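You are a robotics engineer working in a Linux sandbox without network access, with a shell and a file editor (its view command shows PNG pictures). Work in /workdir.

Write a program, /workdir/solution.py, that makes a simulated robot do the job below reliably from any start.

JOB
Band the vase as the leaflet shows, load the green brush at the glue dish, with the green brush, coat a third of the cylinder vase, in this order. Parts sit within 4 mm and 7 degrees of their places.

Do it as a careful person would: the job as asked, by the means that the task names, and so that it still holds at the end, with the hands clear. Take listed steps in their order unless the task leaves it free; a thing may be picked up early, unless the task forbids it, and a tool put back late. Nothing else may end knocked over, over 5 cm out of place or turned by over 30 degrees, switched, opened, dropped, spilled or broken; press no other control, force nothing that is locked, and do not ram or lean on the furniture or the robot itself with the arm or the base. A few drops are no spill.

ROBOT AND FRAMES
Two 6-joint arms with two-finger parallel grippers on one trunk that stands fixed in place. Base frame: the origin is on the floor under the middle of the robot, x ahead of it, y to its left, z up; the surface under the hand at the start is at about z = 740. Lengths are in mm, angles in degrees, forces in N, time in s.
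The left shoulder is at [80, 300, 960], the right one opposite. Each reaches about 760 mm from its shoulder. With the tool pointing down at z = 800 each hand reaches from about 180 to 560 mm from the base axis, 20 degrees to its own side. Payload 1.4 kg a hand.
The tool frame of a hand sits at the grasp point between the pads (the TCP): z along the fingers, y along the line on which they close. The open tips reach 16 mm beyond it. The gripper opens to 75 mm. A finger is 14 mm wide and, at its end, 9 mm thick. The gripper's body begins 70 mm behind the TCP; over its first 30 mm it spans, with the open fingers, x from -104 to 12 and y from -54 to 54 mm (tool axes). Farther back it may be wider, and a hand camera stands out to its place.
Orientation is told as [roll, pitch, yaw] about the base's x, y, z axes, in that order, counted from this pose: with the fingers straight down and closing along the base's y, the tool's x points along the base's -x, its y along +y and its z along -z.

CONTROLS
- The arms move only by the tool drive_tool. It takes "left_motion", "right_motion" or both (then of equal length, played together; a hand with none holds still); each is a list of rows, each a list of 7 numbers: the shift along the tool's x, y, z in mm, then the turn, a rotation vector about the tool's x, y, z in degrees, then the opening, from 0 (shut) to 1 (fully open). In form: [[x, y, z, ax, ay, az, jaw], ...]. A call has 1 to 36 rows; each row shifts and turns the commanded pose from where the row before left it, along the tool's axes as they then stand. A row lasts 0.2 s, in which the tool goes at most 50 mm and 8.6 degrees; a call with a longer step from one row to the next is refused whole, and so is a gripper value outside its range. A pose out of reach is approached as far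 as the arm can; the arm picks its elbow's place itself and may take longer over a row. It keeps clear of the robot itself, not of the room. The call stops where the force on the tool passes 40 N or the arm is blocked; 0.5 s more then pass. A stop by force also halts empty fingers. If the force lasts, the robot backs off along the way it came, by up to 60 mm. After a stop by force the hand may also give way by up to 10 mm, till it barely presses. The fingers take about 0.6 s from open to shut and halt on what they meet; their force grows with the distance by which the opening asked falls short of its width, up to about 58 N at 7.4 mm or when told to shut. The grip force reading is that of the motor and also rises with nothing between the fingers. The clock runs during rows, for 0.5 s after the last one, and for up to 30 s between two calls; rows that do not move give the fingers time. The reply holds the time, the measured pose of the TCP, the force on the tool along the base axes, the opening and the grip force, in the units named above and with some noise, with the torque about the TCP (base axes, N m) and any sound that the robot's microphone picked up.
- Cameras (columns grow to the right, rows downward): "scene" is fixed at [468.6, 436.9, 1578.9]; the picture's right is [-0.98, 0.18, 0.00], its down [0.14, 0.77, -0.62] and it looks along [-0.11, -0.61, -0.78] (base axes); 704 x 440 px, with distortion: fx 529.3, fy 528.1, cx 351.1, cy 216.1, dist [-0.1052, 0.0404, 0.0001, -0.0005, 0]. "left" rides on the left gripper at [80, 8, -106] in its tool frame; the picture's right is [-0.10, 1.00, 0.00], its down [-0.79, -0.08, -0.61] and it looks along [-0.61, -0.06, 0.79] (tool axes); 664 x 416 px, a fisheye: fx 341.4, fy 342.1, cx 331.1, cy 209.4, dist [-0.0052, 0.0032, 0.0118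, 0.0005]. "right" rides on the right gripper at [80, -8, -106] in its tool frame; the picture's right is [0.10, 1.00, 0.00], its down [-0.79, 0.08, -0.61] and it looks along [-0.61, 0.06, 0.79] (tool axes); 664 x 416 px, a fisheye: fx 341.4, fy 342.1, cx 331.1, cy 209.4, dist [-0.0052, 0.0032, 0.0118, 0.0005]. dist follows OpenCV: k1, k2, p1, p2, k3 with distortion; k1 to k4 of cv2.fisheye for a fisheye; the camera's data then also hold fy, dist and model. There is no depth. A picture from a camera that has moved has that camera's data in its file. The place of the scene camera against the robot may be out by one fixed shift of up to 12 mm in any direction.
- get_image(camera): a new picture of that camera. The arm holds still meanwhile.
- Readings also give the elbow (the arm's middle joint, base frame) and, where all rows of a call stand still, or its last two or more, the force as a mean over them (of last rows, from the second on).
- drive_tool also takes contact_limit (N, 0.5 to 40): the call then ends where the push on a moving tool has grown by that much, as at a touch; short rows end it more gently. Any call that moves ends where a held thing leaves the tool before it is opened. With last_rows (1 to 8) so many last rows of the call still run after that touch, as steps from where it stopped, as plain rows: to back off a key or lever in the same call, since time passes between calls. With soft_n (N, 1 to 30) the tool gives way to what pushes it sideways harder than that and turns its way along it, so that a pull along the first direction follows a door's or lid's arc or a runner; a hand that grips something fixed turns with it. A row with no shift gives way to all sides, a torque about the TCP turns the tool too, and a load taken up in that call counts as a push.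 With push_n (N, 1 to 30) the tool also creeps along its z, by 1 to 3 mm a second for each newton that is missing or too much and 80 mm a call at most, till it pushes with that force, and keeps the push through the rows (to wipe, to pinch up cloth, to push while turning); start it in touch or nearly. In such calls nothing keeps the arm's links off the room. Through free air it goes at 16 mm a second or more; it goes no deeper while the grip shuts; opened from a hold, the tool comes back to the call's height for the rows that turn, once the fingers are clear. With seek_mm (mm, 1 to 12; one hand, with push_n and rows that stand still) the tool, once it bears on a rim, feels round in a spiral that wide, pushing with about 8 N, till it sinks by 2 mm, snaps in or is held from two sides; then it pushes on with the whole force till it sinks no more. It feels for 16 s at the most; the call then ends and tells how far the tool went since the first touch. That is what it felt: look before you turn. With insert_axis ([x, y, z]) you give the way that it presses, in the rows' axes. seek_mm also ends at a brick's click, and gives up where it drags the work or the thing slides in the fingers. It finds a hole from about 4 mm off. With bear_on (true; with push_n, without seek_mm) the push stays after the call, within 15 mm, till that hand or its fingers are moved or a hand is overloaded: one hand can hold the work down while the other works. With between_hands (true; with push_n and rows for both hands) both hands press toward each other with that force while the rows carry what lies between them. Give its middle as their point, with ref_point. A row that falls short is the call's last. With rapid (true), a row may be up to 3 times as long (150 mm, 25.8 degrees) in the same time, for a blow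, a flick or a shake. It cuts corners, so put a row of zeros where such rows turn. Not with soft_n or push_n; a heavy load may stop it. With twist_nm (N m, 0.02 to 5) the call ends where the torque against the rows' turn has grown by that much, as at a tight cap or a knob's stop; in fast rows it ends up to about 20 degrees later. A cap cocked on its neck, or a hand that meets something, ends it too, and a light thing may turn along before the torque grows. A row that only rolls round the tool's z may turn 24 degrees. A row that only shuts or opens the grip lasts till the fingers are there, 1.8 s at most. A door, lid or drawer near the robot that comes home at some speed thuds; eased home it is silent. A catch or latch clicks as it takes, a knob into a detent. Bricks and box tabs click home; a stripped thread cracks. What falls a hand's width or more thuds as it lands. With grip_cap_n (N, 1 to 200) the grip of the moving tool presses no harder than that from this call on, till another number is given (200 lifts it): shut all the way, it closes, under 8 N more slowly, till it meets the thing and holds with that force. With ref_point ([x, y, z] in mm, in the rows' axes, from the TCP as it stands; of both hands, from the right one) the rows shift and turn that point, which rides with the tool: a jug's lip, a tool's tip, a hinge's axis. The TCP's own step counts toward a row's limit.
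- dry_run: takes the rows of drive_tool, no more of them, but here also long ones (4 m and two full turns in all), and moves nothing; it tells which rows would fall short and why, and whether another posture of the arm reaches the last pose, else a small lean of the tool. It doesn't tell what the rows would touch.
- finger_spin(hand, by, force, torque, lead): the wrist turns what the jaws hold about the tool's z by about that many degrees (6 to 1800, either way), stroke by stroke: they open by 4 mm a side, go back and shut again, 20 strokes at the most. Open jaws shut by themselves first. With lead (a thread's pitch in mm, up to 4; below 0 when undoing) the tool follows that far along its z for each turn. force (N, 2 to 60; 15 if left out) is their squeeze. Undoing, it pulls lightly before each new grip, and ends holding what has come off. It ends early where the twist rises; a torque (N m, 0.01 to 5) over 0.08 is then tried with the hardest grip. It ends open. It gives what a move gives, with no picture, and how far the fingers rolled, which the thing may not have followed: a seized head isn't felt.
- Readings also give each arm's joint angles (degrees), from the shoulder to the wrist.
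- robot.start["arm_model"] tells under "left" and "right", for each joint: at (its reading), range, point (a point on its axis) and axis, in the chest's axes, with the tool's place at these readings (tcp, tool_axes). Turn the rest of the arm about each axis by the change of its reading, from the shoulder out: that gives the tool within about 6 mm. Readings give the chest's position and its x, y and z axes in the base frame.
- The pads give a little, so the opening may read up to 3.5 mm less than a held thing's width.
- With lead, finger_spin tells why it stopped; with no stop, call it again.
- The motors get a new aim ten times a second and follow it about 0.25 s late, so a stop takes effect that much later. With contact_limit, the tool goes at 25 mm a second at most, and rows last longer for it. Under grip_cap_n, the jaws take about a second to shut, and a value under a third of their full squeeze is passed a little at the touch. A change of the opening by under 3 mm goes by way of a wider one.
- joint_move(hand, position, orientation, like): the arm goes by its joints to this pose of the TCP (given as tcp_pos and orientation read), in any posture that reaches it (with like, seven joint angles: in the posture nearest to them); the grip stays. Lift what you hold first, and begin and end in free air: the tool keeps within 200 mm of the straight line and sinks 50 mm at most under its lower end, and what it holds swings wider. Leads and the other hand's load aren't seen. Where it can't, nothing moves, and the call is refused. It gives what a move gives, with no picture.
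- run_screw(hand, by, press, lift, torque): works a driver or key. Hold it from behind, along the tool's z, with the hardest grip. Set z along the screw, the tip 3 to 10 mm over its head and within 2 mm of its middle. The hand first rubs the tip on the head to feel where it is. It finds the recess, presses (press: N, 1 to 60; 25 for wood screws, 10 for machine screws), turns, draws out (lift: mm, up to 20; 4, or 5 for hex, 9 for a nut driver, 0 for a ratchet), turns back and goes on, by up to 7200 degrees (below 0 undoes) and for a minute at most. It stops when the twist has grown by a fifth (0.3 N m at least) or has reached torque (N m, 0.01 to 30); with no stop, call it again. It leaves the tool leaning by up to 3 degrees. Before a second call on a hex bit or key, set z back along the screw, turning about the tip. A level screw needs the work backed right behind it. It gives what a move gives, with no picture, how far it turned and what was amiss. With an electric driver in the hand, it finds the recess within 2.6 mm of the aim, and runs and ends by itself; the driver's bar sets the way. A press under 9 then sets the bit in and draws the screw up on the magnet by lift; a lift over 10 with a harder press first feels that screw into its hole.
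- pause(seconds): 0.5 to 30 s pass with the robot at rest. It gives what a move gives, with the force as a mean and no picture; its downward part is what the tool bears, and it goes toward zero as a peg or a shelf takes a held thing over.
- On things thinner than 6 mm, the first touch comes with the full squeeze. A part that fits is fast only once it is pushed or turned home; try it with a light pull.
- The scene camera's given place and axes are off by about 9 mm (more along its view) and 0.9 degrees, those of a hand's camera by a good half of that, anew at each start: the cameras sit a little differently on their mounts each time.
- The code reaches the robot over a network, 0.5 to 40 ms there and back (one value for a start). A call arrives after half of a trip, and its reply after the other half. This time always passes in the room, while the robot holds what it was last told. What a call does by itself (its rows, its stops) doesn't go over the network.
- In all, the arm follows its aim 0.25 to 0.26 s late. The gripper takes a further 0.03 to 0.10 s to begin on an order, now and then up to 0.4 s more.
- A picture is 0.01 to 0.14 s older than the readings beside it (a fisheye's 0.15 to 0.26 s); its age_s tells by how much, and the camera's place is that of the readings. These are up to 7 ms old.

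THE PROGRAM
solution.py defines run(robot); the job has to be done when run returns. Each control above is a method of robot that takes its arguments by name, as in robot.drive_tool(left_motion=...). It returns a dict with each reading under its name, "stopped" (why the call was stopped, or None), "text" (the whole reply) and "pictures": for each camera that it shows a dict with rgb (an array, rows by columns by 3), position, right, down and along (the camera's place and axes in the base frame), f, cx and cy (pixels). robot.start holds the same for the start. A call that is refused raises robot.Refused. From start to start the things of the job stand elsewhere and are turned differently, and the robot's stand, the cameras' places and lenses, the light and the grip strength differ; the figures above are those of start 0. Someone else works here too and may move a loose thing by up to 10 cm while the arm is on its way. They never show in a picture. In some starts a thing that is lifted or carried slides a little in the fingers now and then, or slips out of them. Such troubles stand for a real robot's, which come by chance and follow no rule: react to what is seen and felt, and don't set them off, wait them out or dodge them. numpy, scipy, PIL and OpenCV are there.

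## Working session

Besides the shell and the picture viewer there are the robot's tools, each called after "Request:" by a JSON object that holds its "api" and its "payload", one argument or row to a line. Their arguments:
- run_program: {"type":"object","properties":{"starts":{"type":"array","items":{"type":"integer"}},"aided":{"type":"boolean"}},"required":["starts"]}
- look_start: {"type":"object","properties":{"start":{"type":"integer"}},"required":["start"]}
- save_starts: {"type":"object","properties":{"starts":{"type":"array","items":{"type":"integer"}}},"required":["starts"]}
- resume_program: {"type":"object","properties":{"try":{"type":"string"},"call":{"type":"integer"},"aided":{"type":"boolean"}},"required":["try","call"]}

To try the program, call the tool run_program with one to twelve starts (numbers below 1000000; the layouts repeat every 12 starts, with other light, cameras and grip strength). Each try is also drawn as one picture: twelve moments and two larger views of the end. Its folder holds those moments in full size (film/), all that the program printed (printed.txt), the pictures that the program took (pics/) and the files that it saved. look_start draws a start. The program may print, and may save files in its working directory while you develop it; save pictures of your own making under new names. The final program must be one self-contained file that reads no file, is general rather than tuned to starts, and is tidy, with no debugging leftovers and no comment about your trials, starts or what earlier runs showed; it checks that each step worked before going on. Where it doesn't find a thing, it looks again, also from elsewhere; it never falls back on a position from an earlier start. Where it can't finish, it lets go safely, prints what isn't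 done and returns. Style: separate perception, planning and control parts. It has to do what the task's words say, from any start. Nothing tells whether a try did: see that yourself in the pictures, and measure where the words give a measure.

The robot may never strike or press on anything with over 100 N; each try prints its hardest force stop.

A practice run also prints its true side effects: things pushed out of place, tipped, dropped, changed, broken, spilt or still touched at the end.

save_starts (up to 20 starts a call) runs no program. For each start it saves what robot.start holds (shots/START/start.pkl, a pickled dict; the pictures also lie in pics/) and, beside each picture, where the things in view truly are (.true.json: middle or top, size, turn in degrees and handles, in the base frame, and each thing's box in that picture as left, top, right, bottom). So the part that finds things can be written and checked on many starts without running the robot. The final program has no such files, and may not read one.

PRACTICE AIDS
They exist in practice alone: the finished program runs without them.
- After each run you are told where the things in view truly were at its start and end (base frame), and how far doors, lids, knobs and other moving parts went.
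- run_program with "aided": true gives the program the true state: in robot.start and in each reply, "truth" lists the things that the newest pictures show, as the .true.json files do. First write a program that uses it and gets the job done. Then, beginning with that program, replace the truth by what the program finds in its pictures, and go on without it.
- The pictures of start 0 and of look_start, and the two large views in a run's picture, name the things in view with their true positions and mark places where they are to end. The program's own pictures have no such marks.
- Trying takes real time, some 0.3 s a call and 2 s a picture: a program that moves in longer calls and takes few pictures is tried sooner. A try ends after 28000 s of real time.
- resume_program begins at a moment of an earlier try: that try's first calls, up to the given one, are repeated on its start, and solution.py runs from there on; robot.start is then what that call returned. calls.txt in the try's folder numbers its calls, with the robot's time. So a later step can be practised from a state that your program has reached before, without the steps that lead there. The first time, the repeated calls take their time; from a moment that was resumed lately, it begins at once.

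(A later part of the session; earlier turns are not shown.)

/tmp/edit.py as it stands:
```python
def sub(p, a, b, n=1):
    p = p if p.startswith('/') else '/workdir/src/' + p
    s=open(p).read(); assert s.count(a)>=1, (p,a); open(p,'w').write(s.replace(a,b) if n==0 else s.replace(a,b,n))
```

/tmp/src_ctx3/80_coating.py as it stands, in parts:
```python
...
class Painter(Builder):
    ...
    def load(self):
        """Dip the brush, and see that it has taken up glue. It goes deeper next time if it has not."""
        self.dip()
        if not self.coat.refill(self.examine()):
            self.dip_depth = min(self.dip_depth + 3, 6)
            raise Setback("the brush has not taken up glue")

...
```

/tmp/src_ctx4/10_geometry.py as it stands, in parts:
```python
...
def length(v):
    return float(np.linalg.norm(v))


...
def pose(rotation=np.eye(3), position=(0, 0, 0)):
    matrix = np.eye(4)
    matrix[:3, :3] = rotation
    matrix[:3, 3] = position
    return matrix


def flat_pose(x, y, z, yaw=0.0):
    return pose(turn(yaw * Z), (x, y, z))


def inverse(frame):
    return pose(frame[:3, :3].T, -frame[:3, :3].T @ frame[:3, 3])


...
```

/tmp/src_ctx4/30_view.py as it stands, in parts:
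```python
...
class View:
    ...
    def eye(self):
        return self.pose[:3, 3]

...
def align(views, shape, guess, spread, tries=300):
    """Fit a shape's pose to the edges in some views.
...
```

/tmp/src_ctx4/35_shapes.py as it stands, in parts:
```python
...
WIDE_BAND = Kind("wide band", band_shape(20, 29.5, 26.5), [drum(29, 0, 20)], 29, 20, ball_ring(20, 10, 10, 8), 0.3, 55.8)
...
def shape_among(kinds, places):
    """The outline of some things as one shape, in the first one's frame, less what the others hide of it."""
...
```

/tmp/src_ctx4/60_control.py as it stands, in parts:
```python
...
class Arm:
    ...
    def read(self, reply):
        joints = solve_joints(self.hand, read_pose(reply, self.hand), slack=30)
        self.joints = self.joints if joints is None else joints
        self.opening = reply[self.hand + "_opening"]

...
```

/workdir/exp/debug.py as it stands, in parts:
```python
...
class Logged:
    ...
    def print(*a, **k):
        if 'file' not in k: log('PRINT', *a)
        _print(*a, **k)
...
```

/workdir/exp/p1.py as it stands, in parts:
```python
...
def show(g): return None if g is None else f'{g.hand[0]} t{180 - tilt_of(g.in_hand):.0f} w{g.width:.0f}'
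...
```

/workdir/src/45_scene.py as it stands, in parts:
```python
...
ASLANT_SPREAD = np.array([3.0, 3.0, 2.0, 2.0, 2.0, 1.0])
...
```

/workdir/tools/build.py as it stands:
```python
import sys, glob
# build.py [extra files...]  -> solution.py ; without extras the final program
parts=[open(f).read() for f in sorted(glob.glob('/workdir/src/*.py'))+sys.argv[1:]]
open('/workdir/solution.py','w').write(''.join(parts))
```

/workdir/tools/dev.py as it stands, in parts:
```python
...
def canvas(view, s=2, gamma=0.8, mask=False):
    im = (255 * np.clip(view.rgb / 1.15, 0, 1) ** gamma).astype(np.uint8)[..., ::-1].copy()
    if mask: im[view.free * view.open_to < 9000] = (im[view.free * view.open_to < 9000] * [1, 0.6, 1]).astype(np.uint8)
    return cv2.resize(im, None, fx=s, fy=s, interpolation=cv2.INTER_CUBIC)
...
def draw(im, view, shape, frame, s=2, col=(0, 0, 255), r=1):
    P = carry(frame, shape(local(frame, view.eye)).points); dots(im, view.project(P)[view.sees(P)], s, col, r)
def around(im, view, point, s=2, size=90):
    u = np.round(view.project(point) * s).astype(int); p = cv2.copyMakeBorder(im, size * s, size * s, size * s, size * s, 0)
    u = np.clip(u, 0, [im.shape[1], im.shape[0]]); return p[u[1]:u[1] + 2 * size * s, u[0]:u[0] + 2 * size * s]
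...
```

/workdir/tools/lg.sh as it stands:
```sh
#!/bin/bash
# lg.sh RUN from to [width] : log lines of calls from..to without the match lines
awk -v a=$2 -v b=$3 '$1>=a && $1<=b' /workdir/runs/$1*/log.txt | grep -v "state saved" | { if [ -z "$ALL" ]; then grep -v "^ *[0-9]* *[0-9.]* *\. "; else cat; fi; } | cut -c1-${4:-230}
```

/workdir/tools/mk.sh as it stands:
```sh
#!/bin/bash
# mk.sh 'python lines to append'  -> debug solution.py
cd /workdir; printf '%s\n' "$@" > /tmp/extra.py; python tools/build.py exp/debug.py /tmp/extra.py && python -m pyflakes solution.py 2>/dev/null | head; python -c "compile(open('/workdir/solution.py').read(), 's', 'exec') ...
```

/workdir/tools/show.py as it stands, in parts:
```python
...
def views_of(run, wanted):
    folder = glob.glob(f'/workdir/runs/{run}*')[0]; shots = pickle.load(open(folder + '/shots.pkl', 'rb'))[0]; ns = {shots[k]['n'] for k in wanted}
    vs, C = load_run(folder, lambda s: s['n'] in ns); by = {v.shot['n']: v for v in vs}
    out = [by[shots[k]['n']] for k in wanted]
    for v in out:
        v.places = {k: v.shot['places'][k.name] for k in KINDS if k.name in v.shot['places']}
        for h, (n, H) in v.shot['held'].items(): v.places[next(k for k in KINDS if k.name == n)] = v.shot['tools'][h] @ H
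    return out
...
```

View /tmp/o.png

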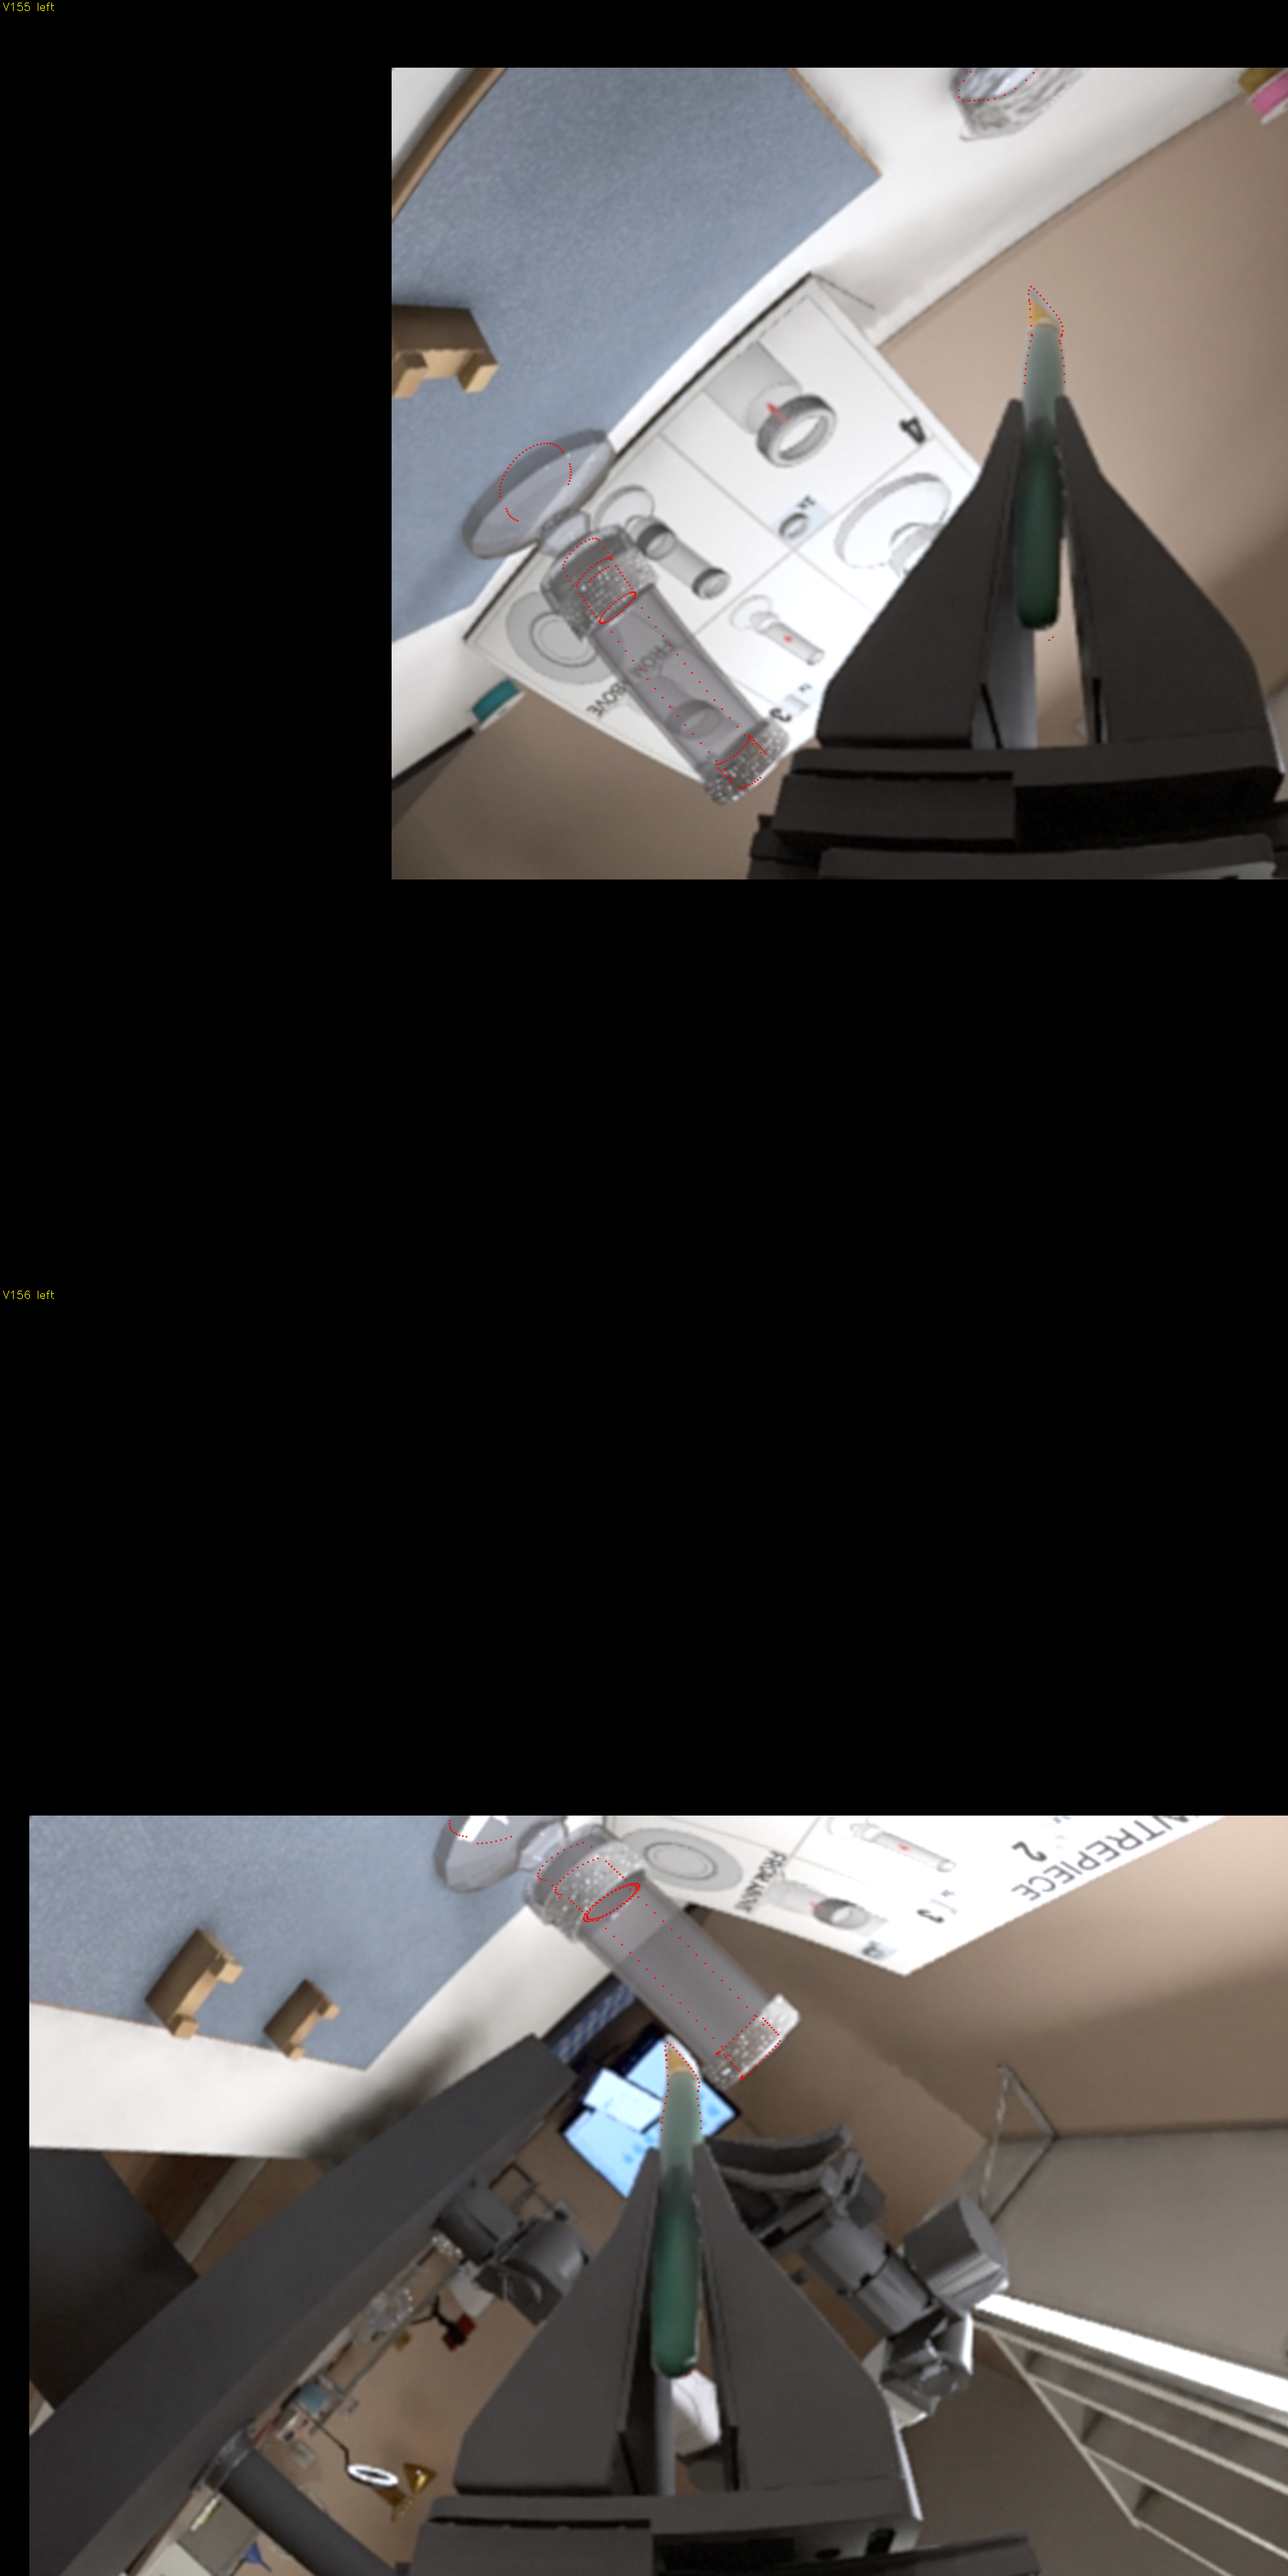

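```bash
cd /workdir; cat > /tmp/t.py <<'EOF'
import pickle,glob,numpy as np
exec(open('/workdir/tools/dev.py').read())
for f in sorted(glob.glob('/workdir/runs/038*')):
    shots=pickle.load(open(f+'/shots.pkl','rb'))[0]
    err=lambda P: np.abs(P[:3,:3].T@P[:3,:3]-np.eye(3)).max()
    worst={}
    for s in shots:
        for k,P in list(s['places'].items())+[('held',H) for _,H in s['held'].values()]+[('board',s['board']),('view',s['pose'])]:
            if P is not None: worst[k]=max(worst.get(k,0),err(P))
    print(f[-7:], {k[:9]:f'{v:.0e}' for k,v in worst.items()})
EOF
python /tmp/t.py; grep -n "inverse(" src/40_calibration.py src/30_view.py src/36_search.py src/20_body.py; grep -n "def inverse" -A6 src/10_geometry.py
```

```text
start84 {'board': '1e-15', 'view': '2e-15', 'leaflet': '3e-17', 'brush': '1e-11', 'glue dish': '8e-12', 'lipped ba': '4e-01', 'pedestal': '4e-01', 'vase': '4e-01', 'wide band': '4e-01', 'held': '5e-12'}
start85 {'board': '1e-15', 'view': '2e-15', 'leaflet': '7e-16', 'brush': '1e-09', 'glue dish': '5e-12', 'wide band': '4e-03', 'pedestal': '4e-03', 'vase': '4e-03', 'lipped ba': '4e-03', 'held': '3e-10'}
start86 {'board': '4e-16', 'view': '2e-15', 'leaflet': '1e-18', 'brush': '3e-11', 'lipped ba': '6e-05', 'glue dish': '4e-11', 'vase': '6e-05', 'wide band': '6e-05', 'pedestal': '6e-05', 'held': '3e-11'}
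start87 {'board': '1e-15', 'view': '2e-15', 'leaflet': '2e-16', 'glue dish': '2e-13', 'brush': '9e-12', 'wide band': '5e-03', 'pedestal': '5e-03', 'vase': '5e-03', 'lipped ba': '5e-03', 'held': '3e-12'}
start88 {'board': '1e-15', 'view': '2e-15', 'leaflet': '3e-18', 'glue dish': '2e-15', 'brush': '7e-10', 'pedestal': '1e-14', 'vase': '1e-14', 'wide band': '1e-14', 'lipped ba': '1e-14', 'held': '2e-09'}
start89 {'board': '1e-15', 'view': '2e-15', 'leaflet': '2e-17', 'brush': '1e-09', 'glue dish': '2e-13', 'wide band': '2e-05', 'vase': '2e-05', 'pedestal': '2e-05', 'lipped ba': '2e-05', 'held': '4e-10'}
start90 {'board': '9e-16', 'view': '3e-15', 'leaflet': '2e-17', 'brush': '3e-10', 'glue dish': '7e-14', 'lipped ba': '2e-10', 'wide band': '2e-10', 'pedestal': '2e-10', 'vase': '2e-10', 'held': '1e-10'}
start91 {'board': '9e-16', 'view': '2e-15', 'leaflet': '5e-18', 'brush': '9e-12', 'wide band': '2e-05', 'pedestal': '2e-05', 'vase': '2e-05', 'glue dish': '3e-13', 'lipped ba': '2e-05', 'held': '3e-12'}
start92 {'board': '1e-15', 'view': '2e-15', 'leaflet': '2e-17', 'brush': '1e-11', 'glue dish': '8e-14', 'vase': '2e-09', 'wide band': '2e-09', 'lipped ba': '2e-09', 'pedestal': '2e-09', 'held': '4e-12'}
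start93 {'board': '9e-16', 'view': '2e-15', 'leaflet': '2e-16', 'brush': '1e-09', 'lipped ba': '3e-09', 'glue dish': '3e-14', 'pedestal': '3e-09', 'vase': '3e-09', 'wide band': '3e-09', 'held': '3e-10'}
start94 {'board': '1e-15', 'view': '2e-15', 'leaflet': '1e-16', 'brush': '2e-11', 'glue dish': '2e-13', 'vase': '3e-09', 'lipped ba': '3e-09', 'wide band': '3e-09', 'pedestal': '3e-09', 'held': '6e-12'}
start95 {'board': '1e-15', 'view': '2e-15', 'leaflet': '2e-16', 'brush': '1e-11', 'glue dish': '4e-14', 'pedestal': '2e-06', 'vase': '2e-06', 'wide band': '2e-06', 'lipped ba': '2e-06', 'held': '4e-12'}
src/40_calibration.py:47:        frames[..., 6, :, :] = frames[..., 6, :, :] @ nudged(self.mount[hand], mount) @ inverse(self.mount[hand])
src/40_calibration.py:48:        return nudged(foot, trunk) @ inverse(foot) @ frames
src/40_calibration.py:60:            read = tool_pose(hand, joints) @ inverse(self.tool(Posture(hand, joints, side))) @ tool
src/40_calibration.py:82:            self.mount[posture.hand] = inverse(match.pose) @ view.pose
64:def inverse(frame):
65-    return pose(frame[:3, :3].T, -frame[:3, :3].T @ frame[:3, 3])
66-
67-
68-def carry(frame, points):
69-    """Points given in a frame, in the frame's parent."""
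70-    return np.asarray(points, float) @ frame[:3, :3].T + frame[:3, 3]
```

```bash
cd /workdir; cat > /tmp/e2.py <<'EOF'
exec(open('/workdir/tools/edit.py').read())
sub('/workdir/src/10_geometry.py', '''def inverse(frame):
    return pose(frame[:3, :3].T, -frame[:3, :3].T @ frame[:3, 3])
''', '''def inverse(frame):
    return np.linalg.inv(frame)
''')
EOF
python /tmp/e2.py; tools/mk.sh "MOST_SETBACKS=14"; cat src/10_geometry.py; (OMP_NUM_THREADS=1 python tools/dry.py 0 1 2 3 4 5 > /tmp/a.txt 2>&1 &) ; OMP_NUM_THREADS=1 timeout 570 python tools/dry.py 6 7 8 9 10 | cut -c1-600; cut -c1-600 /tmp/a.txt
```

```text
# ======================================================================================
# Geometry
# ======================================================================================

X, Y, Z = np.eye(3)
RAD = math.pi / 180


def unit(v):
    v = np.asarray(v, float)
    return v / np.maximum(np.linalg.norm(v, axis=-1, keepdims=True), 1e-9)


def dot(a, b):
    return np.einsum("...k,...k", a, b)


def length(v):
    return float(np.linalg.norm(v))


def turn(vector):
    """Rotation matrix of a rotation vector."""
    return cv2.Rodrigues(np.asarray(vector, float) * RAD)[0]


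def turn_vector(rotation):
    return Rotation.from_matrix(rotation).as_rotvec(degrees=True)


def turn_between(a, b):
    """Rotation vector of the shortest turn that takes direction a to direction b."""
    return unit(np.cross(a, b)) * angle_between(a, b)


def angle_between(a, b):
    return math.degrees(math.atan2(length(np.cross(a, b)), float(np.dot(a, b))))


def heading(v):
    return math.degrees(math.atan2(v[1], v[0]))


def direction(yaw):
    return np.array([math.cos(yaw * RAD), math.sin(yaw * RAD), 0.0])


def wrap(angle):
    return (angle + 180) % 360 - 180


def pose(rotation=np.eye(3), position=(0, 0, 0)):
    matrix = np.eye(4)
    matrix[:3, :3] = rotation
    matrix[:3, 3] = position
    return matrix


def flat_pose(x, y, z, yaw=0.0):
    return pose(turn(yaw * Z), (x, y, z))


def inverse(frame):
    return np.linalg.inv(frame)


def carry(frame, points):
    """Points given in a frame, in the frame's parent."""
    return np.asarray(points, float) @ frame[:3, :3].T + frame[:3, 3]


def local(frame, points):
    """Points given in a frame's parent, in the frame."""
    return (np.asarray(points, float) - frame[:3, 3]) @ frame[:3, :3]


def shifted(frame, shift):
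    return pose(frame[:3, :3], frame[:3, 3] + shift)


def nudged(frame, step):
    """A frame shifted by step[:3] and turned about its own origin by step[3:], in parent axes."""
    return pose(turn(step[3:]) @ frame[:3, :3], frame[:3, 3] + step[:3])


def difference(frame, origin):
    """The step that nudges origin to frame."""
    return np.r_[frame[:3, 3] - origin[:3, 3], turn_vector(frame[:3, :3] @ origin[:3, :3].T)]


def transport(source, target):
    """Matrix that restates a small rigid step about one point as a step about another."""
    matrix = np.eye(6)
    matrix[:3, 3:] = np.cross(np.eye(3), np.asarray(target) - source).T * RAD
    return matrix


def blend(a, b, share):
    return nudged(a, difference(b, a) * share)


def tilt_of(frame):
    return angle_between(frame[:3, 2], Z)

6  OK  sb0 calls165 cpu60 | take vase r t55 o75 d6 | watch d276 | take wide r t25 o75 d1 | watch d276 | take lipp r t25 o75 d4 | watch d276 | hand [-194.   51.  125.] 5s | take brus r t19 o34 d4 | hand [-194.   51.  125.] 5s | show [-220.   70.  110.] 4s | sweep 21 | hand [-155.  -20.  149.] 8s | lay 0 dz0 sl1
7  OK  sb0 calls165 cpu70 | take vase r t35 o75 d2 | watch d230 | take wide r t25 o75 d1 | watch d276 | take lipp r t15 o75 d4 | watch d276 | hand [-152.  -25.  130.] 6s | take brus r t18 o34 d12 | hand [-152.  -25.  130.] 5s | show [-150.   70.  110.] 4s | sweep 21 | hand [-135.   51.   95.] 12s | lay 0 dz0 sl0
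8  OK  sb0 calls173 cpu72 | take pede l t35 o75 d1 | set | take vase r t25 o75 d0 | watch d276 | take wide r t25 o75 d1 | watch d333 | take lipp r t25 o75 d1 | watch d276 | hand [-240.  -34.  111.] 7s | take brus r t23 o34 d18 | hand [-240.  -34.  111.] 7s | show [-220.   70.  110.] 4s | sweep 20 | hand [-221.  -35.  185.] 11s | lay 0 dz0 sl-5
9  OK  sb0 calls164 cpu60 | take vase r t35 o75 d2 | watch d276 | take wide r t25 o75 d1 | watch d276 | take lipp r t25 o75 d4 | watch d276 | hand [-173.  -19.  216.] 5s | take brus r t19 o34 d4 | hand [-173.  -19.  216.] 4s | show [-220.   70.  110.] 4s | sweep 20 | hand [-226.   -9.  223.] 8s | lay 0 dz0 sl1
10  OK  sb0 calls173 cpu64 | take pede l t25 o75 d1 | set | take vase l t45 o75 d4 | watch d276 | take wide l t35 o75 d1 | watch d276 | take lipp r t35 o75 d1 | watch d276 | hand [-231.   20.  141.] 4s | take brus r t30 o34 d21 | hand [-231.   20.  141.] 4s | show [-220.   70.  110.] 4s | sweep 21 | hand [-231.   20.  141.] 7s | lay 0 dz0 sl-0
0  OK  sb0 calls164 cpu90 | take vase r t25 o75 d0 | watch d230 | take wide r t25 o36 d12 | set | take wide r t25 o75 d1 | watch d276 | take lipp r t15 o75 d7 | watch d276 | hand [-254.  -25.   86.] 5s | take brus r t19 o34 d5 | hand [-254.  -25.   86.] 6s | show [-220.   70.  110.] 4s | sweep 18 | hand [-231.   20.  141.] 12s | lay 0 dz0 sl1
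1  OK  sb0 calls165 cpu77 | take vase r t77 o75 d13 | watch d230 | take wide l t45 o75 d4 | watch d276 | take lipp r t25 o75 d1 | watch d276 | hand [-231.   20.  141.] 6s | take brus r t19 o34 d4 | hand [-231.   20.  141.] 6s | show [-220.   70.  110.] 4s | sweep 21 | hand [-231.   20.  141.] 11s | lay 0 dz0 sl1
2  OK  sb0 calls172 cpu63 | take pede r t35 o75 d1 | set | take vase l t45 o75 d4 | watch d276 | take wide r t35 o75 d1 | watch d276 | take lipp r t35 o75 d1 | watch d276 | hand [-274.   43.  192.] 6s | take brus r t7 o34 d8 | hand [-274.   43.  192.] 6s | show [-150.   70.  110.] 4s | sweep 22 | hand [-189.  -12.  139.] 10s | lay 0 dz0 sl1
3  OK  sb0 calls160 cpu70 | take vase r t35 o75 d2 | watch d276 | take wide l t35 o75 d4 | watch d276 | take lipp r t35 o75 d1 | watch d276 | hand [-62.   4. 147.] 7s | take brus r t9 o34 d14 | hand [-62.   4. 147.] 8s | show [-10.  70. 110.] 4s | sweep 19 | hand [ 12. -14. 185.] 11s | lay 0 dz0 sl0
```

```bash
cd /workdir; cut -c1-300 /tmp/a.txt | tail -2; ls runs/038_start88/state_2[2-4]*; ls runs/038_start86/state_4[5-9]*; tools/mk.sh "MOST_SETBACKS=14" "RESUME='/workdir/runs/038_start88/state_234.pkl'" "_up=upgrade" "def upgrade(job):" "    _up(job); [job.scene.lift(k) for k in job.scene.tower()]" "STOP_AFTER=lambda j: not j.missing() and R.count>245"
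```

```text
2  OK  sb0 calls172 cpu63 | take pede r t35 o75 d1 | set | take vase l t45 o75 d4 | watch d276 | take wide r t35 o75 d1 | watch d276 | take lipp r t35 o75 d1 | watch d276 | hand [-274.   43.  192.] 6s | take brus r t7 o34 d8 | hand [-274.   43.  192.] 6s | show [-150.   70.  110.] 4s | sweep 22 | ha
3  OK  sb0 calls160 cpu70 | take vase r t35 o75 d2 | watch d276 | take wide l t35 o75 d4 | watch d276 | take lipp r t35 o75 d1 | watch d276 | hand [-62.   4. 147.] 7s | take brus r t9 o34 d14 | hand [-62.   4. 147.] 8s | show [-10.  70. 110.] 4s | sweep 19 | hand [ 12. -14. 185.] 11s | lay 0 dz0 sl0
runs/038_start88/state_223.pkl
runs/038_start88/state_229.pkl
runs/038_start88/state_234.pkl
runs/038_start88/state_239.pkl
runs/038_start86/state_453.pkl
runs/038_start86/state_459.pkl
runs/038_start86/state_463.pkl
runs/038_start86/state_470.pkl
runs/038_start86/state_491.pkl
```

Request:
{"api": "resume_program", "payload": {
  "try": "038_start88",
  "call": 234,
  "aided": true
}}

```text
start 88: the program ran to its end; ended at 2284 s after 416 calls; force stops 0; side effects: dressed brush on the floor; picture: runs/039_start88/film.png
truly, at the start (base frame, mm): glass pedestal middle [416.0, -247.0, 780.0], turned 151.0 degrees; cylinder vase middle [511.0, -137.0, 820.0], turned -149.0 degrees; wide rhinestone band middle [208.0, -256.0, 758.0], turned -100.0 degrees; lipped rhinestone band middle [217.0, -397.0, 748.0], turned 138.0 degrees; green brush middle [287.0, -67.0, 750.0], turned -120.0 degrees; glue dish middle [620.0, 40.0, 753.0], turned 159.0 degrees; vase leaflet middle [594.0, -318.0, 873.0], turned -135.0 degrees; vase project board middle [375.0, -156.0, 756.0], turned -135.0 degrees
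truly, at the end (base frame, mm): glass pedestal middle [390.0, -250.0, 780.0], turned 153.0 degrees; cylinder vase middle [475.0, -280.0, 765.0], turned -45.0 degrees; wide rhinestone band middle [542.0, -193.0, 750.0], turned -130.0 degrees; lipped rhinestone band middle [455.0, -217.0, 777.0], turned -155.0 degrees; green brush middle [224.0, 426.0, 5.0], turned 149.0 degrees; glue dish middle [620.0, 40.0, 753.0], turned 159.0 degrees; vase project board middle [375.0, -156.0, 756.0], turned -135.0 degrees; vase leaflet middle [596.0, -319.0, 873.0], turned -135.0 degrees
Setback in 'find the things': the wide band and the lipped band cannot be found.
Setback in 'find the things': the left arm stopped: stopped in row 11 (left hand): the held thing left the tool; the commanded pose is now the measured one.
Setback in 'find the things': the wide band and the lipped band and the brush cannot be found.
Setback in 'find the things': the wide band and the lipped band and the brush cannot be found.
Setback in 'find the things': the wide band and the lipped band and the brush cannot be found.
Setback in 'find the things': the wide band and the lipped band and the brush cannot be found.
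Setback in 'find the things': the wide band and the lipped band and the brush cannot be found.
Setback in 'find the things': the wide band and the lipped band and the brush cannot be found.
Setback in 'find the things': the wide band and the lipped band and the brush cannot be found.
Setback in 'find the things': the wide band and the lipped band and the brush cannot be found.
Setback in 'find the things': the wide band and the lipped band and the brush cannot be found.
Setback in 'find the things': the lipped band and the brush cannot be found.
Not done: find the things; seat the vase; seat the wide band; seat the lipped band; take the brush; see how the brush sits in the fingers; coat a third of the vase; check the banded vase.
By the glue that has left the bristles, about 0% of the vase is coated.
sim time 2284.3 calls 650 pics 172 cpu 1224
```

```bash
cd /workdir; ALL=1 tools/lg.sh 039_start88 234 275 210 | grep -v "brush M(" | head -150
```

```text
 234    0.0 > locate
 236  545.5  look right V0
 238  548.2  look right V1
 239  551.0  go right <275.0,-320.0,985.0 t0.0 y180> = None err [-1.46 -0.98 -0.26  0.39  0.23 -0.47] q [ -4.  -4. 108.  75.  90.  -4.]
 240  551.0  look scene V2
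 240  551.0   search = (M(<394.7,-256.5,748.9 t1.7 y-0> s0.58 n414) M(<406.7,-251.8,752.5 t4.3 y-0> s0.22 n424) M(<731.0,-551.4,746.0 t2.4 y0> s0.21 n434) M(<497.6,-216.7,747.5 t6.8 y0> s0.18 n378)) cpu2.7
 240  551.0   search = (M(<585.9,-481.9,743.3 t2.4 y0> s0.20 n360) M(<582.3,-467.0,740.4 t3.4 y0> s0.17 n360) M(<597.0,-486.7,735.2 t1.2 y-0> s0.16 n360) M(<733.0,-168.1,734.3 t1.4 y-0> s0.13 n307)) cpu1.9
 240  551.0   search = (M(<425.9,-338.3,766.9 t89.7 y21> s0.58 n289) M(<425.9,-338.3,766.9 t89.7 y-42> s0.58 n289) M(<529.3,-235.6,767.6 t89.6 y-39> s0.52 n306) M(<423.3,-304.7,755.8 t49.7 y-57> s0.18 n300)) cp
 240  551.0   search = (M(<546.8,-201.1,739.0 t3.4 y0> s0.28 n238) M(<539.8,-202.6,745.2 t5.3 y-0> s0.26 n238) M(<412.4,-253.7,747.9 t8.7 y-0> s0.23 n317) M(<612.0,-8.9,740.5 t5.2 y0> s0.17 n275)) cpu1.9
 240  551.0   search = (M(<545.6,-200.5,742.4 t2.6 y0> s0.26 n232) M(<416.9,-252.4,747.0 t6.8 y0> s0.23 n323) M(<637.6,61.6,735.5 t5.3 y-0> s0.19 n279) M(<612.5,8.4,740.4 t7.4 y-0> s0.18 n287)) cpu1.9
 240  551.0   confirm (V0 V1 V2) vase = True <425.9,-338.2,767.0 t89.8 y13>
 240  551.0   confirm (V0 V1 V2) pedestal = True <393.1,-256.5,749.1 t0.2 y-0>
 240  551.0  find (V0 V1 V2) (pedestal vase wide band lipped band) = None {leaflet:<529.9,-258.5,740.0 t0.0 y-135> glue dish:<627.1,33.0,739.6 t0.2 y158> vase:<425.9,-338.2,767.0 t89.8 y13> pedestal:<393.1,-256
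 241  576.9  go left <275.0,320.0,985.0 t0.0 y180> = None err [ 0.14  0.32  0.21 -0.12  0.12 -0.21] q [  5.  -1. 107.  78.  90.   3.]
 243  579.3  look right V3
 245  581.7  look right V4
 246  584.1  go right <275.0,-320.0,985.0 t0.0 y180> = None err [-1.75 -0.43  0.36 -0.14 -0.08 -0.27] q [ -4.  -4. 108.  75.  90.  -4.]
 248  587.7  look left V5
 250  590.5  look left V6
 251  593.7  go left <275.0,320.0,985.0 t0.0 y180> = None err [-0.38  0.65 -0.06  0.27  0.29 -0.22] q [  4.  -1. 107.  78.  89.   3.]
 252  593.7  look scene V7
 252  593.7   search = (M(<544.6,-200.5,740.0 t5.4 y-0> s0.30 n736) M(<544.8,-200.8,739.7 t5.1 y0> s0.30 n737) M(<417.5,-254.1,753.9 t3.5 y0> s0.18 n779) M(<461.1,-248.9,747.4 t18.5 y-2> s0.18 n761)) cpu6.0
 252  593.7   search = (M(<545.8,-199.9,741.6 t3.8 y0> s0.27 n742) M(<545.3,-199.7,742.1 t3.9 y-0> s0.26 n737) M(<452.8,-245.1,747.4 t10.9 y0> s0.19 n774) M(<473.5,-240.3,745.5 t5.6 y-1> s0.14 n778)) cpu5.6
 252  593.7  find (V0 V1 V2 V3 V4 V5 V6 V7) (wide band lipped band) = None {leaflet:<529.9,-258.5,740.0 t0.0 y-135> glue dish:<627.1,33.0,739.6 t0.2 y158> vase:<425.9,-338.2,767.0 t89.8 y13> pedestal:<393.1,-25
 254  608.8  look left V8
 256  611.9  look left V9
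 257  615.4  go left <275.0,320.0,985.0 t0.0 y180> = None err [ 0.47  0.9  -0.43 -0.    0.35  0.02] q [  4.  -1. 106.  78.  89.   3.]
 259  617.8  look right V10
 260  620.4  go right <275.0,-320.0,985.0 t0.0 y180> = None err [ 0.69 -0.01  0.58  0.   -0.23  0.46] q [ -3.  -4. 108.  75.  90.  -4.]
 261  620.4  look scene V11
 261  620.4   search = (M(<544.7,-200.2,740.0 t5.0 y-0> s0.31 n1026) M(<545.0,-200.5,739.8 t4.6 y0> s0.30 n1024) M(<467.7,-240.3,748.4 t10.9 y1> s0.18 n1141) M(<459.3,-245.5,750.5 t14.9 y-1> s0.18 n1132)) cpu10
 261  620.4   search = (M(<545.5,-199.6,741.9 t3.9 y0> s0.27 n1025) M(<543.5,-195.0,746.1 t4.2 y0> s0.25 n1012) M(<452.8,-244.8,747.1 t11.1 y0> s0.19 n1178) M(<465.8,-252.5,744.8 t8.4 y-0> s0.17 n1110)) cpu8.0
 261  620.4  find (V0 V1 V2 V3 V4 V5 V6 V7) (wide band lipped band) = None {leaflet:<529.9,-258.5,740.0 t0.0 y-135> glue dish:<627.1,33.0,739.6 t0.2 y158> vase:<425.9,-338.2,767.0 t89.8 y13> pedestal:<393.1,-25
 263  643.0  look right V12
 264  646.5  go right <275.0,-320.0,985.0 t0.0 y180> = None err [-0.55 -1.07  1.84 -0.39 -0.05 -0.37] q [ -4.  -4. 108.  75.  91.  -3.]
 266  650.6  look left V13
 267  654.7  go left <275.0,320.0,985.0 t0.0 y180> = None err [-2.49  1.38  0.73  0.18  0.66  0.06] q [  4.  -2. 106.  79.  89.   3.]
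 268  654.7  look scene V14
 268  654.7   search = (M(<545.1,-200.7,739.7 t4.5 y-0> s0.32 n1363) M(<545.2,-200.9,739.7 t4.2 y0> s0.31 n1361) M(<458.7,-249.4,747.9 t18.0 y-2> s0.19 n1485) M(<467.3,-241.1,749.2 t9.8 y0> s0.18 n1453)) cpu9.3
 268  654.7   search = (M(<545.5,-199.7,741.7 t4.2 y0> s0.27 n1361) M(<542.6,-197.1,744.0 t5.7 y-0> s0.26 n1358) M(<452.8,-245.0,747.0 t11.2 y0> s0.20 n1484) M(<468.4,-244.6,745.7 t11.3 y1> s0.17 n1456)) cpu10.
 268  654.7  find (V0 V1 V2 V3 V4 V5 V6 V7) (wide band lipped band) = None {leaflet:<529.9,-258.5,740.0 t0.0 y-135> glue dish:<627.1,33.0,739.6 t0.2 y158> vase:<425.9,-338.2,767.0 t89.8 y13> pedestal:<393.1,-25
 268  654.7 PRINT Setback in 'find the things': the wide band and the lipped band cannot be found.
 268  654.7 > recover
 270  676.9  > back_out left
 270  676.9  > back_out right
 270  676.9 > locate
 272  681.2  look right V15
 274  684.4  look right V16
 275  687.6  go right <275.0,-320.0,985.0 t0.0 y180> = None err [-1.33 -0.57 -0.65 -0.38 -0.06  0.03] q [ -4.  -4. 108.  74.  91.  -4.]
```

View /workdir/runs/039_start88/film.png

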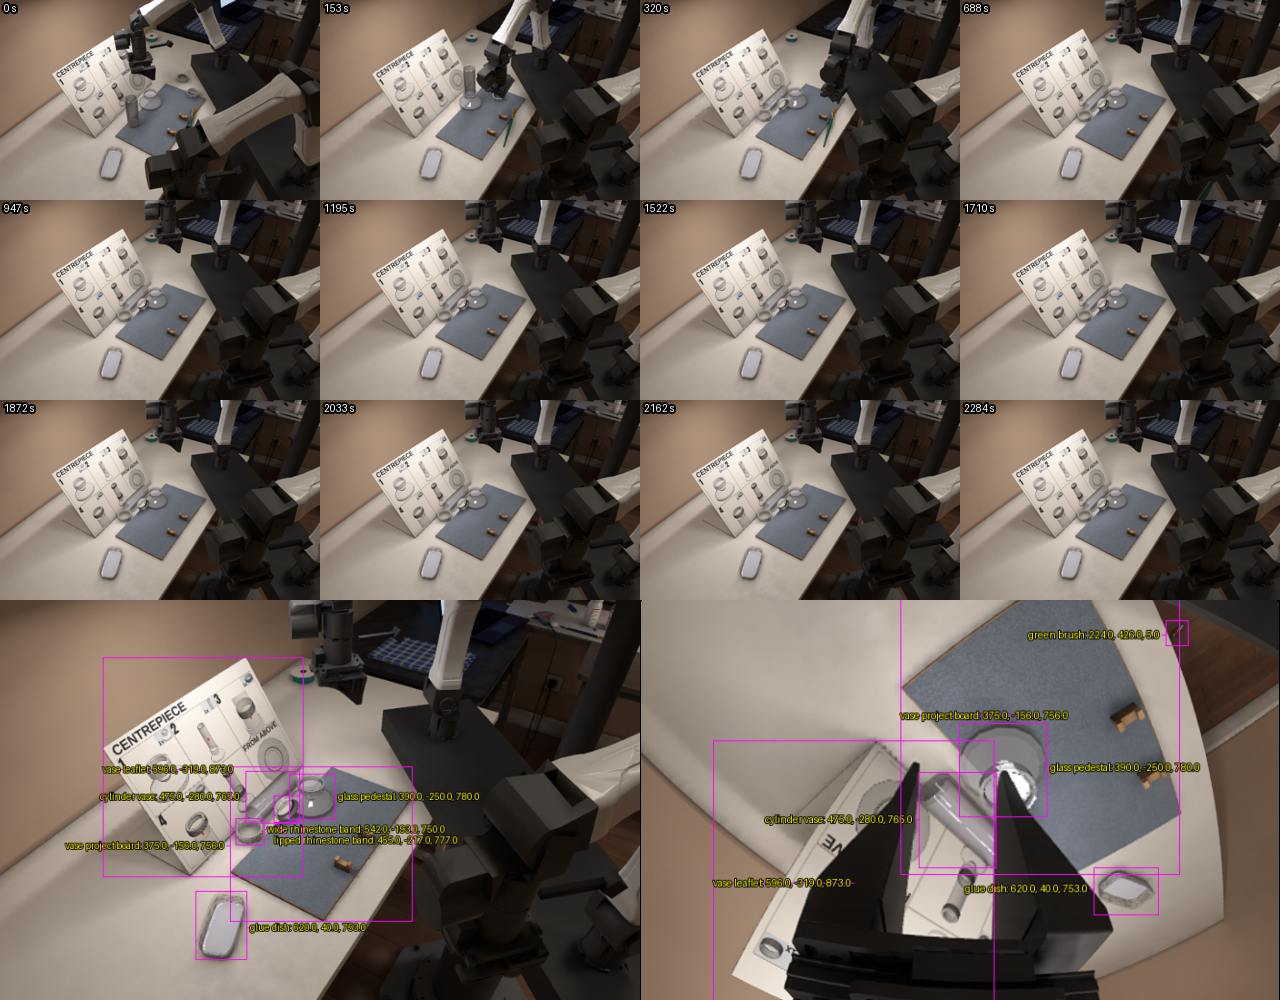

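```bash
cd /workdir; cat > /tmp/t.py <<'EOF'
exec(open('/workdir/tools/show.py').read().split("if __name__")[0])
ns=[0,1,2,3,4,5,6,8]
tiles=[]
P=flat_pose(545,-200.5,740)
for n,v in zip(ns,views_of('039_start88',ns)):
    m=align([v],shape_among([WIDE_BAND],{WIDE_BAND:P}),P,ASLANT_SPREAD,300)
    print(n,v.cam,round(m.support,2),m.seen,m.pose[:3,3],length(v.eye-P[:3,3]))
    im=canvas(v,4); draw(im,v,shape_among([WIDE_BAND],{WIDE_BAND:m.pose}),m.pose,4,(0,0,255),0.8)
    tiles.append(cv2.resize(around(im,v,P[:3,3],4,45),(360,360)))
cv2.imwrite('/tmp/o.png',np.vstack([np.hstack(tiles[:4]),np.hstack(tiles[4:])]))
EOF
OMP_NUM_THREADS=1 python /tmp/t.py; sed -n 70,100p src/35_shapes.py; cat src/36_search.py | sed -n 1,157p
```

```text
0 right 0.34 112 [ 547.2  -200.84  739.37] 461.9109171559418
1 right 0.27 112 [ 547.02 -200.64  738.98] 460.4811518101791
2 scene 0.54 9 [ 543.13 -196.18  738.04] 1098.3998839921737
3 right 0.26 85 [ 546.   -200.67  738.97] 479.9902751686457
4 right 0.25 72 [ 547.81 -200.28  741.18] 519.6885830248617
5 left 0.34 112 [ 545.64 -202.    738.35] 486.3997503701785
6 left 0.33 112 [ 546.3  -201.44  738.55] 517.1623417053436
8 left 0.07 24 [ 546.98 -199.26  740.27] 603.1826629685422
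    def shape(eye):
        above = elevation_of(eye, height)
        return Outline.join([
            flanks(eye, 29.5, 2, height - 2, 4 if above > 25 else 8, contrast=0.025),
            circle(eye, 29.5, 0, 36, NEAR, contrast=0.02, keep=above < 68),
            circle(eye, rim, height, 44, NEAR, change=-BRIGHTER, contrast=0.03, keep=above > 8),
            circle(eye, rim, height, 44, FAR if above > 0 else NEAR, contrast=0.03),
            circle(eye, bore, height, 44, change=BRIGHTER, contrast=0.03, keep=above > 14)])
    return shape


def vase_shape(eye):
    above = elevation_of(eye, 145)
    glass = dict(change=unit(BRIGHTER + BLUER), contrast=0.02)
    return Outline.join([
        flanks(eye, 25.1, 3, 142, 24, **glass),
        circle(eye, 24.3, 0, 40, NEAR if elevation_of(eye, 0) > 0 else FAR, contrast=0.015),
        circle(eye, 22.0, 8.7, 30, NEAR if elevation_of(eye, 8.7) > 0 else FAR, **glass),
        circle(eye, 25.2, 145, 40, FAR if above > 0 else NEAR, contrast=0.015),
        circle(eye, 24.8, 145, 40, NEAR, change=-BRIGHTER, contrast=0.012, keep=above > 8)])


def pedestal_shape(eye):
    above = elevation_of(eye, 64)
    return Outline.join([
        circle(eye, 51.6, 0, 64, NEAR, contrast=0.015),
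        circle(eye, 51.5, 5.9, 64, (80, 125), contrast=0.015),
        flanks(eye, 31.0, 50, 62, 4, contrast=0.015),
        circle(eye, 30.1, 47.7, 30, NEAR, change=BRIGHTER, contrast=0.012),
        circle(eye, 31.2, 64, 44, FAR, contrast=0.015, keep=above > 5),
        circle(eye, 31.2, 64, 44, NEAR, change=-BRIGHTER, contrast=0.012, keep=above > 12),
# ======================================================================================
# Perception: searching for things
# ======================================================================================

AREA_LOW, AREA_HIGH = np.array([100.0, -560.0]), np.array([900.0, 560.0])


def level_grid(low, high, spacing, z):
    """Points on a level, by rows of y and columns of x."""
    xs, ys = np.meshgrid(np.arange(low[0], high[0], spacing), np.arange(low[1], high[1], spacing))
    return np.stack([xs, ys, np.full(xs.shape, z)], axis=-1)


def find_board(views):
    """Roughly the board's pose, with its y away from the robot."""
    spacing = 4.0
    grid = level_grid(AREA_LOW, AREA_HIGH, spacing, BOARD_Z)
    evidence = np.zeros(grid.shape[:2], np.float32)
    for view in views:
        pixels = view.project(grid)
        light, blue, green = np.moveaxis(view.sample(view.colour, pixels), -1, 0)
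        felt = (blue > 0.16 * light) & (light > 0.22) & (np.abs(green) < 0.1 * light)
        evidence += (felt - 0.6 * (light > 0.7) * ~felt) * view.sees(grid, pixels)
    offsets = level_grid((-232, -232), (233, 233), spacing, 0)
    best, board = -np.inf, None
    for yaw in np.arange(-180, 0, 1.5):
        inside = np.clip((BOARD_HALF - np.abs(local(flat_pose(0, 0, 0, yaw), offsets)[..., :2])).min(-1) / spacing, 0, 1)
        scores = cv2.filter2D(np.clip(evidence, -1, 1), -1, (inside / inside.sum()).astype(np.float32), borderType=cv2.BORDER_CONSTANT)
        if scores.max() > best:
            best, board = scores.max(), flat_pose(*grid.reshape(-1, 3)[scores.argmax()], yaw)
    return board


USUAL_EYE = np.array([220.0, 0.0, 300.0])


def frames_of(rotations, positions):
    frames = np.zeros(np.shape(positions)[:-1] + (4, 4)) + np.eye(4)
    frames[..., :3, :3], frames[..., :3, 3] = rotations, positions
    return frames


def turns(vectors):
    return Rotation.from_rotvec(vectors, degrees=True).as_matrix()


def beyond_board(board, places):
    """How far places lie outside the board, and which way."""
    on_board = local(board, places)[..., :2]
    beyond = (on_board - np.clip(on_board, -BOARD_HALF, BOARD_HALF)) @ board[:3, :2].T
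    return np.linalg.norm(beyond, axis=-1), unit(beyond)


def on_ground(board, places):
    return np.c_[places[:, :2], np.where(beyond_board(board, places)[0] > 0, TABLE_Z, BOARD_Z)]


def standing(board, places, radius):
    """Poses of a round thing that stands at these places: on the board, on the table, or aslant on the board's edge."""
    gap, outward = beyond_board(board, places)
    slope = np.arcsin((BOARD_Z - TABLE_Z) / (radius + gap)) * ((gap > 0) & (gap < radius))
    height = np.where(gap > 0, TABLE_Z + radius * np.sin(slope), BOARD_Z)
    return frames_of(turns(np.cross(Z, outward) * slope[:, None] / RAD), np.c_[places[:, :2], height])


def lying(places, yaws):
    """Level poses at all these places with all these headings."""
    return frames_of(turns(np.outer(yaws, Z)), np.repeat(places[:, None], len(yaws), axis=1)).reshape(-1, 4, 4)


def toppled(board, leaflet):
    """Poses of the vase lying flat or leaning on the leaflet."""
    ground = on_ground(board, level_grid(AREA_LOW, AREA_HIGH, 10.0, TABLE_Z).reshape(-1, 3))
    poses = [lying(ground, np.arange(0, 360, 15)) @ pose(turn(90 * Y), (-VASE.height / 2, 0, VASE.radius))]
    if leaflet is not None:
        bases = lying(ground[np.abs(local(leaflet, ground)[:, 1] + 50) < 75], heading(leaflet[:3, 1]) + np.arange(-60, 61, 12))
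        for tilt in range(20, 76, 7):
            leaning = bases @ pose(turn(tilt * Y), VASE.radius * math.sin(tilt * RAD) * Z)
            rim = local(leaflet @ LEAFLET_SHEET, (leaning @ (0, 0, VASE.height, 1))[:, :3])
            poses.append(leaning[(np.abs(rim[:, 2] - 18) < 16) & (np.abs(rim[:, 0]) < LEAFLET_HALF_WIDTH + 20)])
    return np.concatenate(poses)


def most_coloured(views, places, colour, count):
    """The places that show most of a colour, in the views that see them."""
    total, seen = np.zeros(len(places)), np.zeros(len(places))
    for view in views:
        pixels = view.project(places)
        visible = view.sees(places, pixels)
        total += visible * colour(*view.sample(view.colour, pixels).T)
        seen += visible
    return places[np.argsort(-total / (seen + 0.7))[:count]]


def rough_scores(views, kind, frames, count, reach):
    """For many poses of a thing, how much better than chance some of its outline points find an edge within reach."""
    outline = kind.shape(USUAL_EYE)
    outline = outline.only(np.linspace(0, len(outline.points) - 1, min(count, len(outline.points))).astype(int))
    scores = np.zeros(len(frames))
    for view, first in itertools.product(views, range(0, len(frames), 4000)):
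        batch = frames[first:first + 4000]
        rotations, origins = batch[:, :3, :3], batch[:, :3, 3]
        if kind.radius:
            axes = rotations[:, :, 2]
            across = unit(np.cross(axes, view.eye - origins))
            rotations = np.stack([np.cross(across, axes), across, axes], axis=-1)
        points, tangents, outward = (part @ np.swapaxes(rotations, 1, 2) for part in (outline.points, outline.tangents, outline.outward))
        points = points + origins[:, None]
        pixels = view.project(points)
        visible = view.sees(points, pixels)
        along = unit(view.project((points + tangents)[visible]) - pixels[visible])
        facing = np.sign(dot(np.cross(tangents[visible], points[visible] - view.eye), outward[visible]))
        normals = along[:, ::-1] * [1, -1] * facing[:, None]
        which = np.nonzero(visible)
        strength = np.max([view.edge_strength(pixels[visible] + offset * normals, normals, outline.change[which[1]].astype(np.float32))
                           for offset in np.arange(-reach, reach + 1, 2)], axis=0)
        sureness = strength ** 2 / (strength ** 2 + outline.contrast[which[1]] ** 2)
        scores[first:first + 4000] += np.bincount(which[0], sureness - CHANCE_SUPPORT, len(batch))
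    return scores


def search(views, kind, frames, spread, count=4):
    """Matches of a thing near the few of these poses that the pictures bear out best, the best first."""
    frames = frames[np.argsort(-rough_scores(views, kind, frames, 16, 2))[:300]]
    steps = np.random.default_rng(0).normal(0, np.multiply(spread, 0.6), (6, len(frames), 6)).reshape(-1, 6)
    frames = np.tile(frames, (6, 1, 1))
    frames = frames_of(turns(steps[:, 3:]) @ frames[:, :3, :3], frames[:, :3, 3] + steps[:, :3])
    frames = frames[np.argsort(-rough_scores(views, kind, frames, 64, 1))]
    matches = []
    while len(frames) and len(matches) < count:
        matches.append(align(views, kind.shape, frames[0], spread, 150))
        long_axis = 2 if kind.radius else 0
        alike = (np.linalg.norm(frames[:, :3, 3] - frames[0, :3, 3], axis=1) < 14) & (frames[:, :3, long_axis] @ frames[0, :3, long_axis] > 0.9)
        frames = frames[~alike]
    return sorted(matches, key=lambda match: -match.merit)


def likely_poses(views, kind, board, leaflet):
    """Poses in which a thing may rest, and how far its true pose may be from the nearest of them."""
    places = level_grid(AREA_LOW, AREA_HIGH, 5.0, TABLE_Z).reshape(-1, 3)
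    if leaflet is not None:
        places = places[np.any(np.abs(local(leaflet, places)[:, :2] - (0, 95)) > (LEAFLET_HALF_WIDTH, 95), axis=1)]
    if kind is LEAFLET:
        places = carry(board, level_grid((-160, 105), (160, 235), 6.0, TABLE_Z - BOARD_Z).reshape(-1, 3))
        return lying(places, heading(board[:3, 0]) + np.arange(-15, 16, 2)), (4, 4, 1, 0.3, 0.3, 1.2)
    if kind is DISH:
        places = on_ground(board, places) + GLUE_LEVEL * Z
        places = most_coloured(views, places, lambda light, blue, green: light * (abs(blue - 0.085 * light) < 0.045 * light), 900)
        return lying(places - GLUE_LEVEL * Z, np.arange(0, 180, 7.5)), (3, 3, 1, 0.3, 0.3, 4)
    if kind is BRUSH:
        places = np.vstack([places + (dx, dx, z) for dx in (0, 2.5) for z in (6, 14, 22, 31)])
        places = most_coloured(views, places, lambda light, blue, green: np.minimum(green, 0.06), 400)
        return lying(places, np.arange(0, 360, 4)), (4, 4, 4, 5, 5, 2.5)
    slant = 200 / (kind.radius + kind.height)
    return standing(board, places, kind.radius), (3, 3, 2, slant, slant, 0)
```

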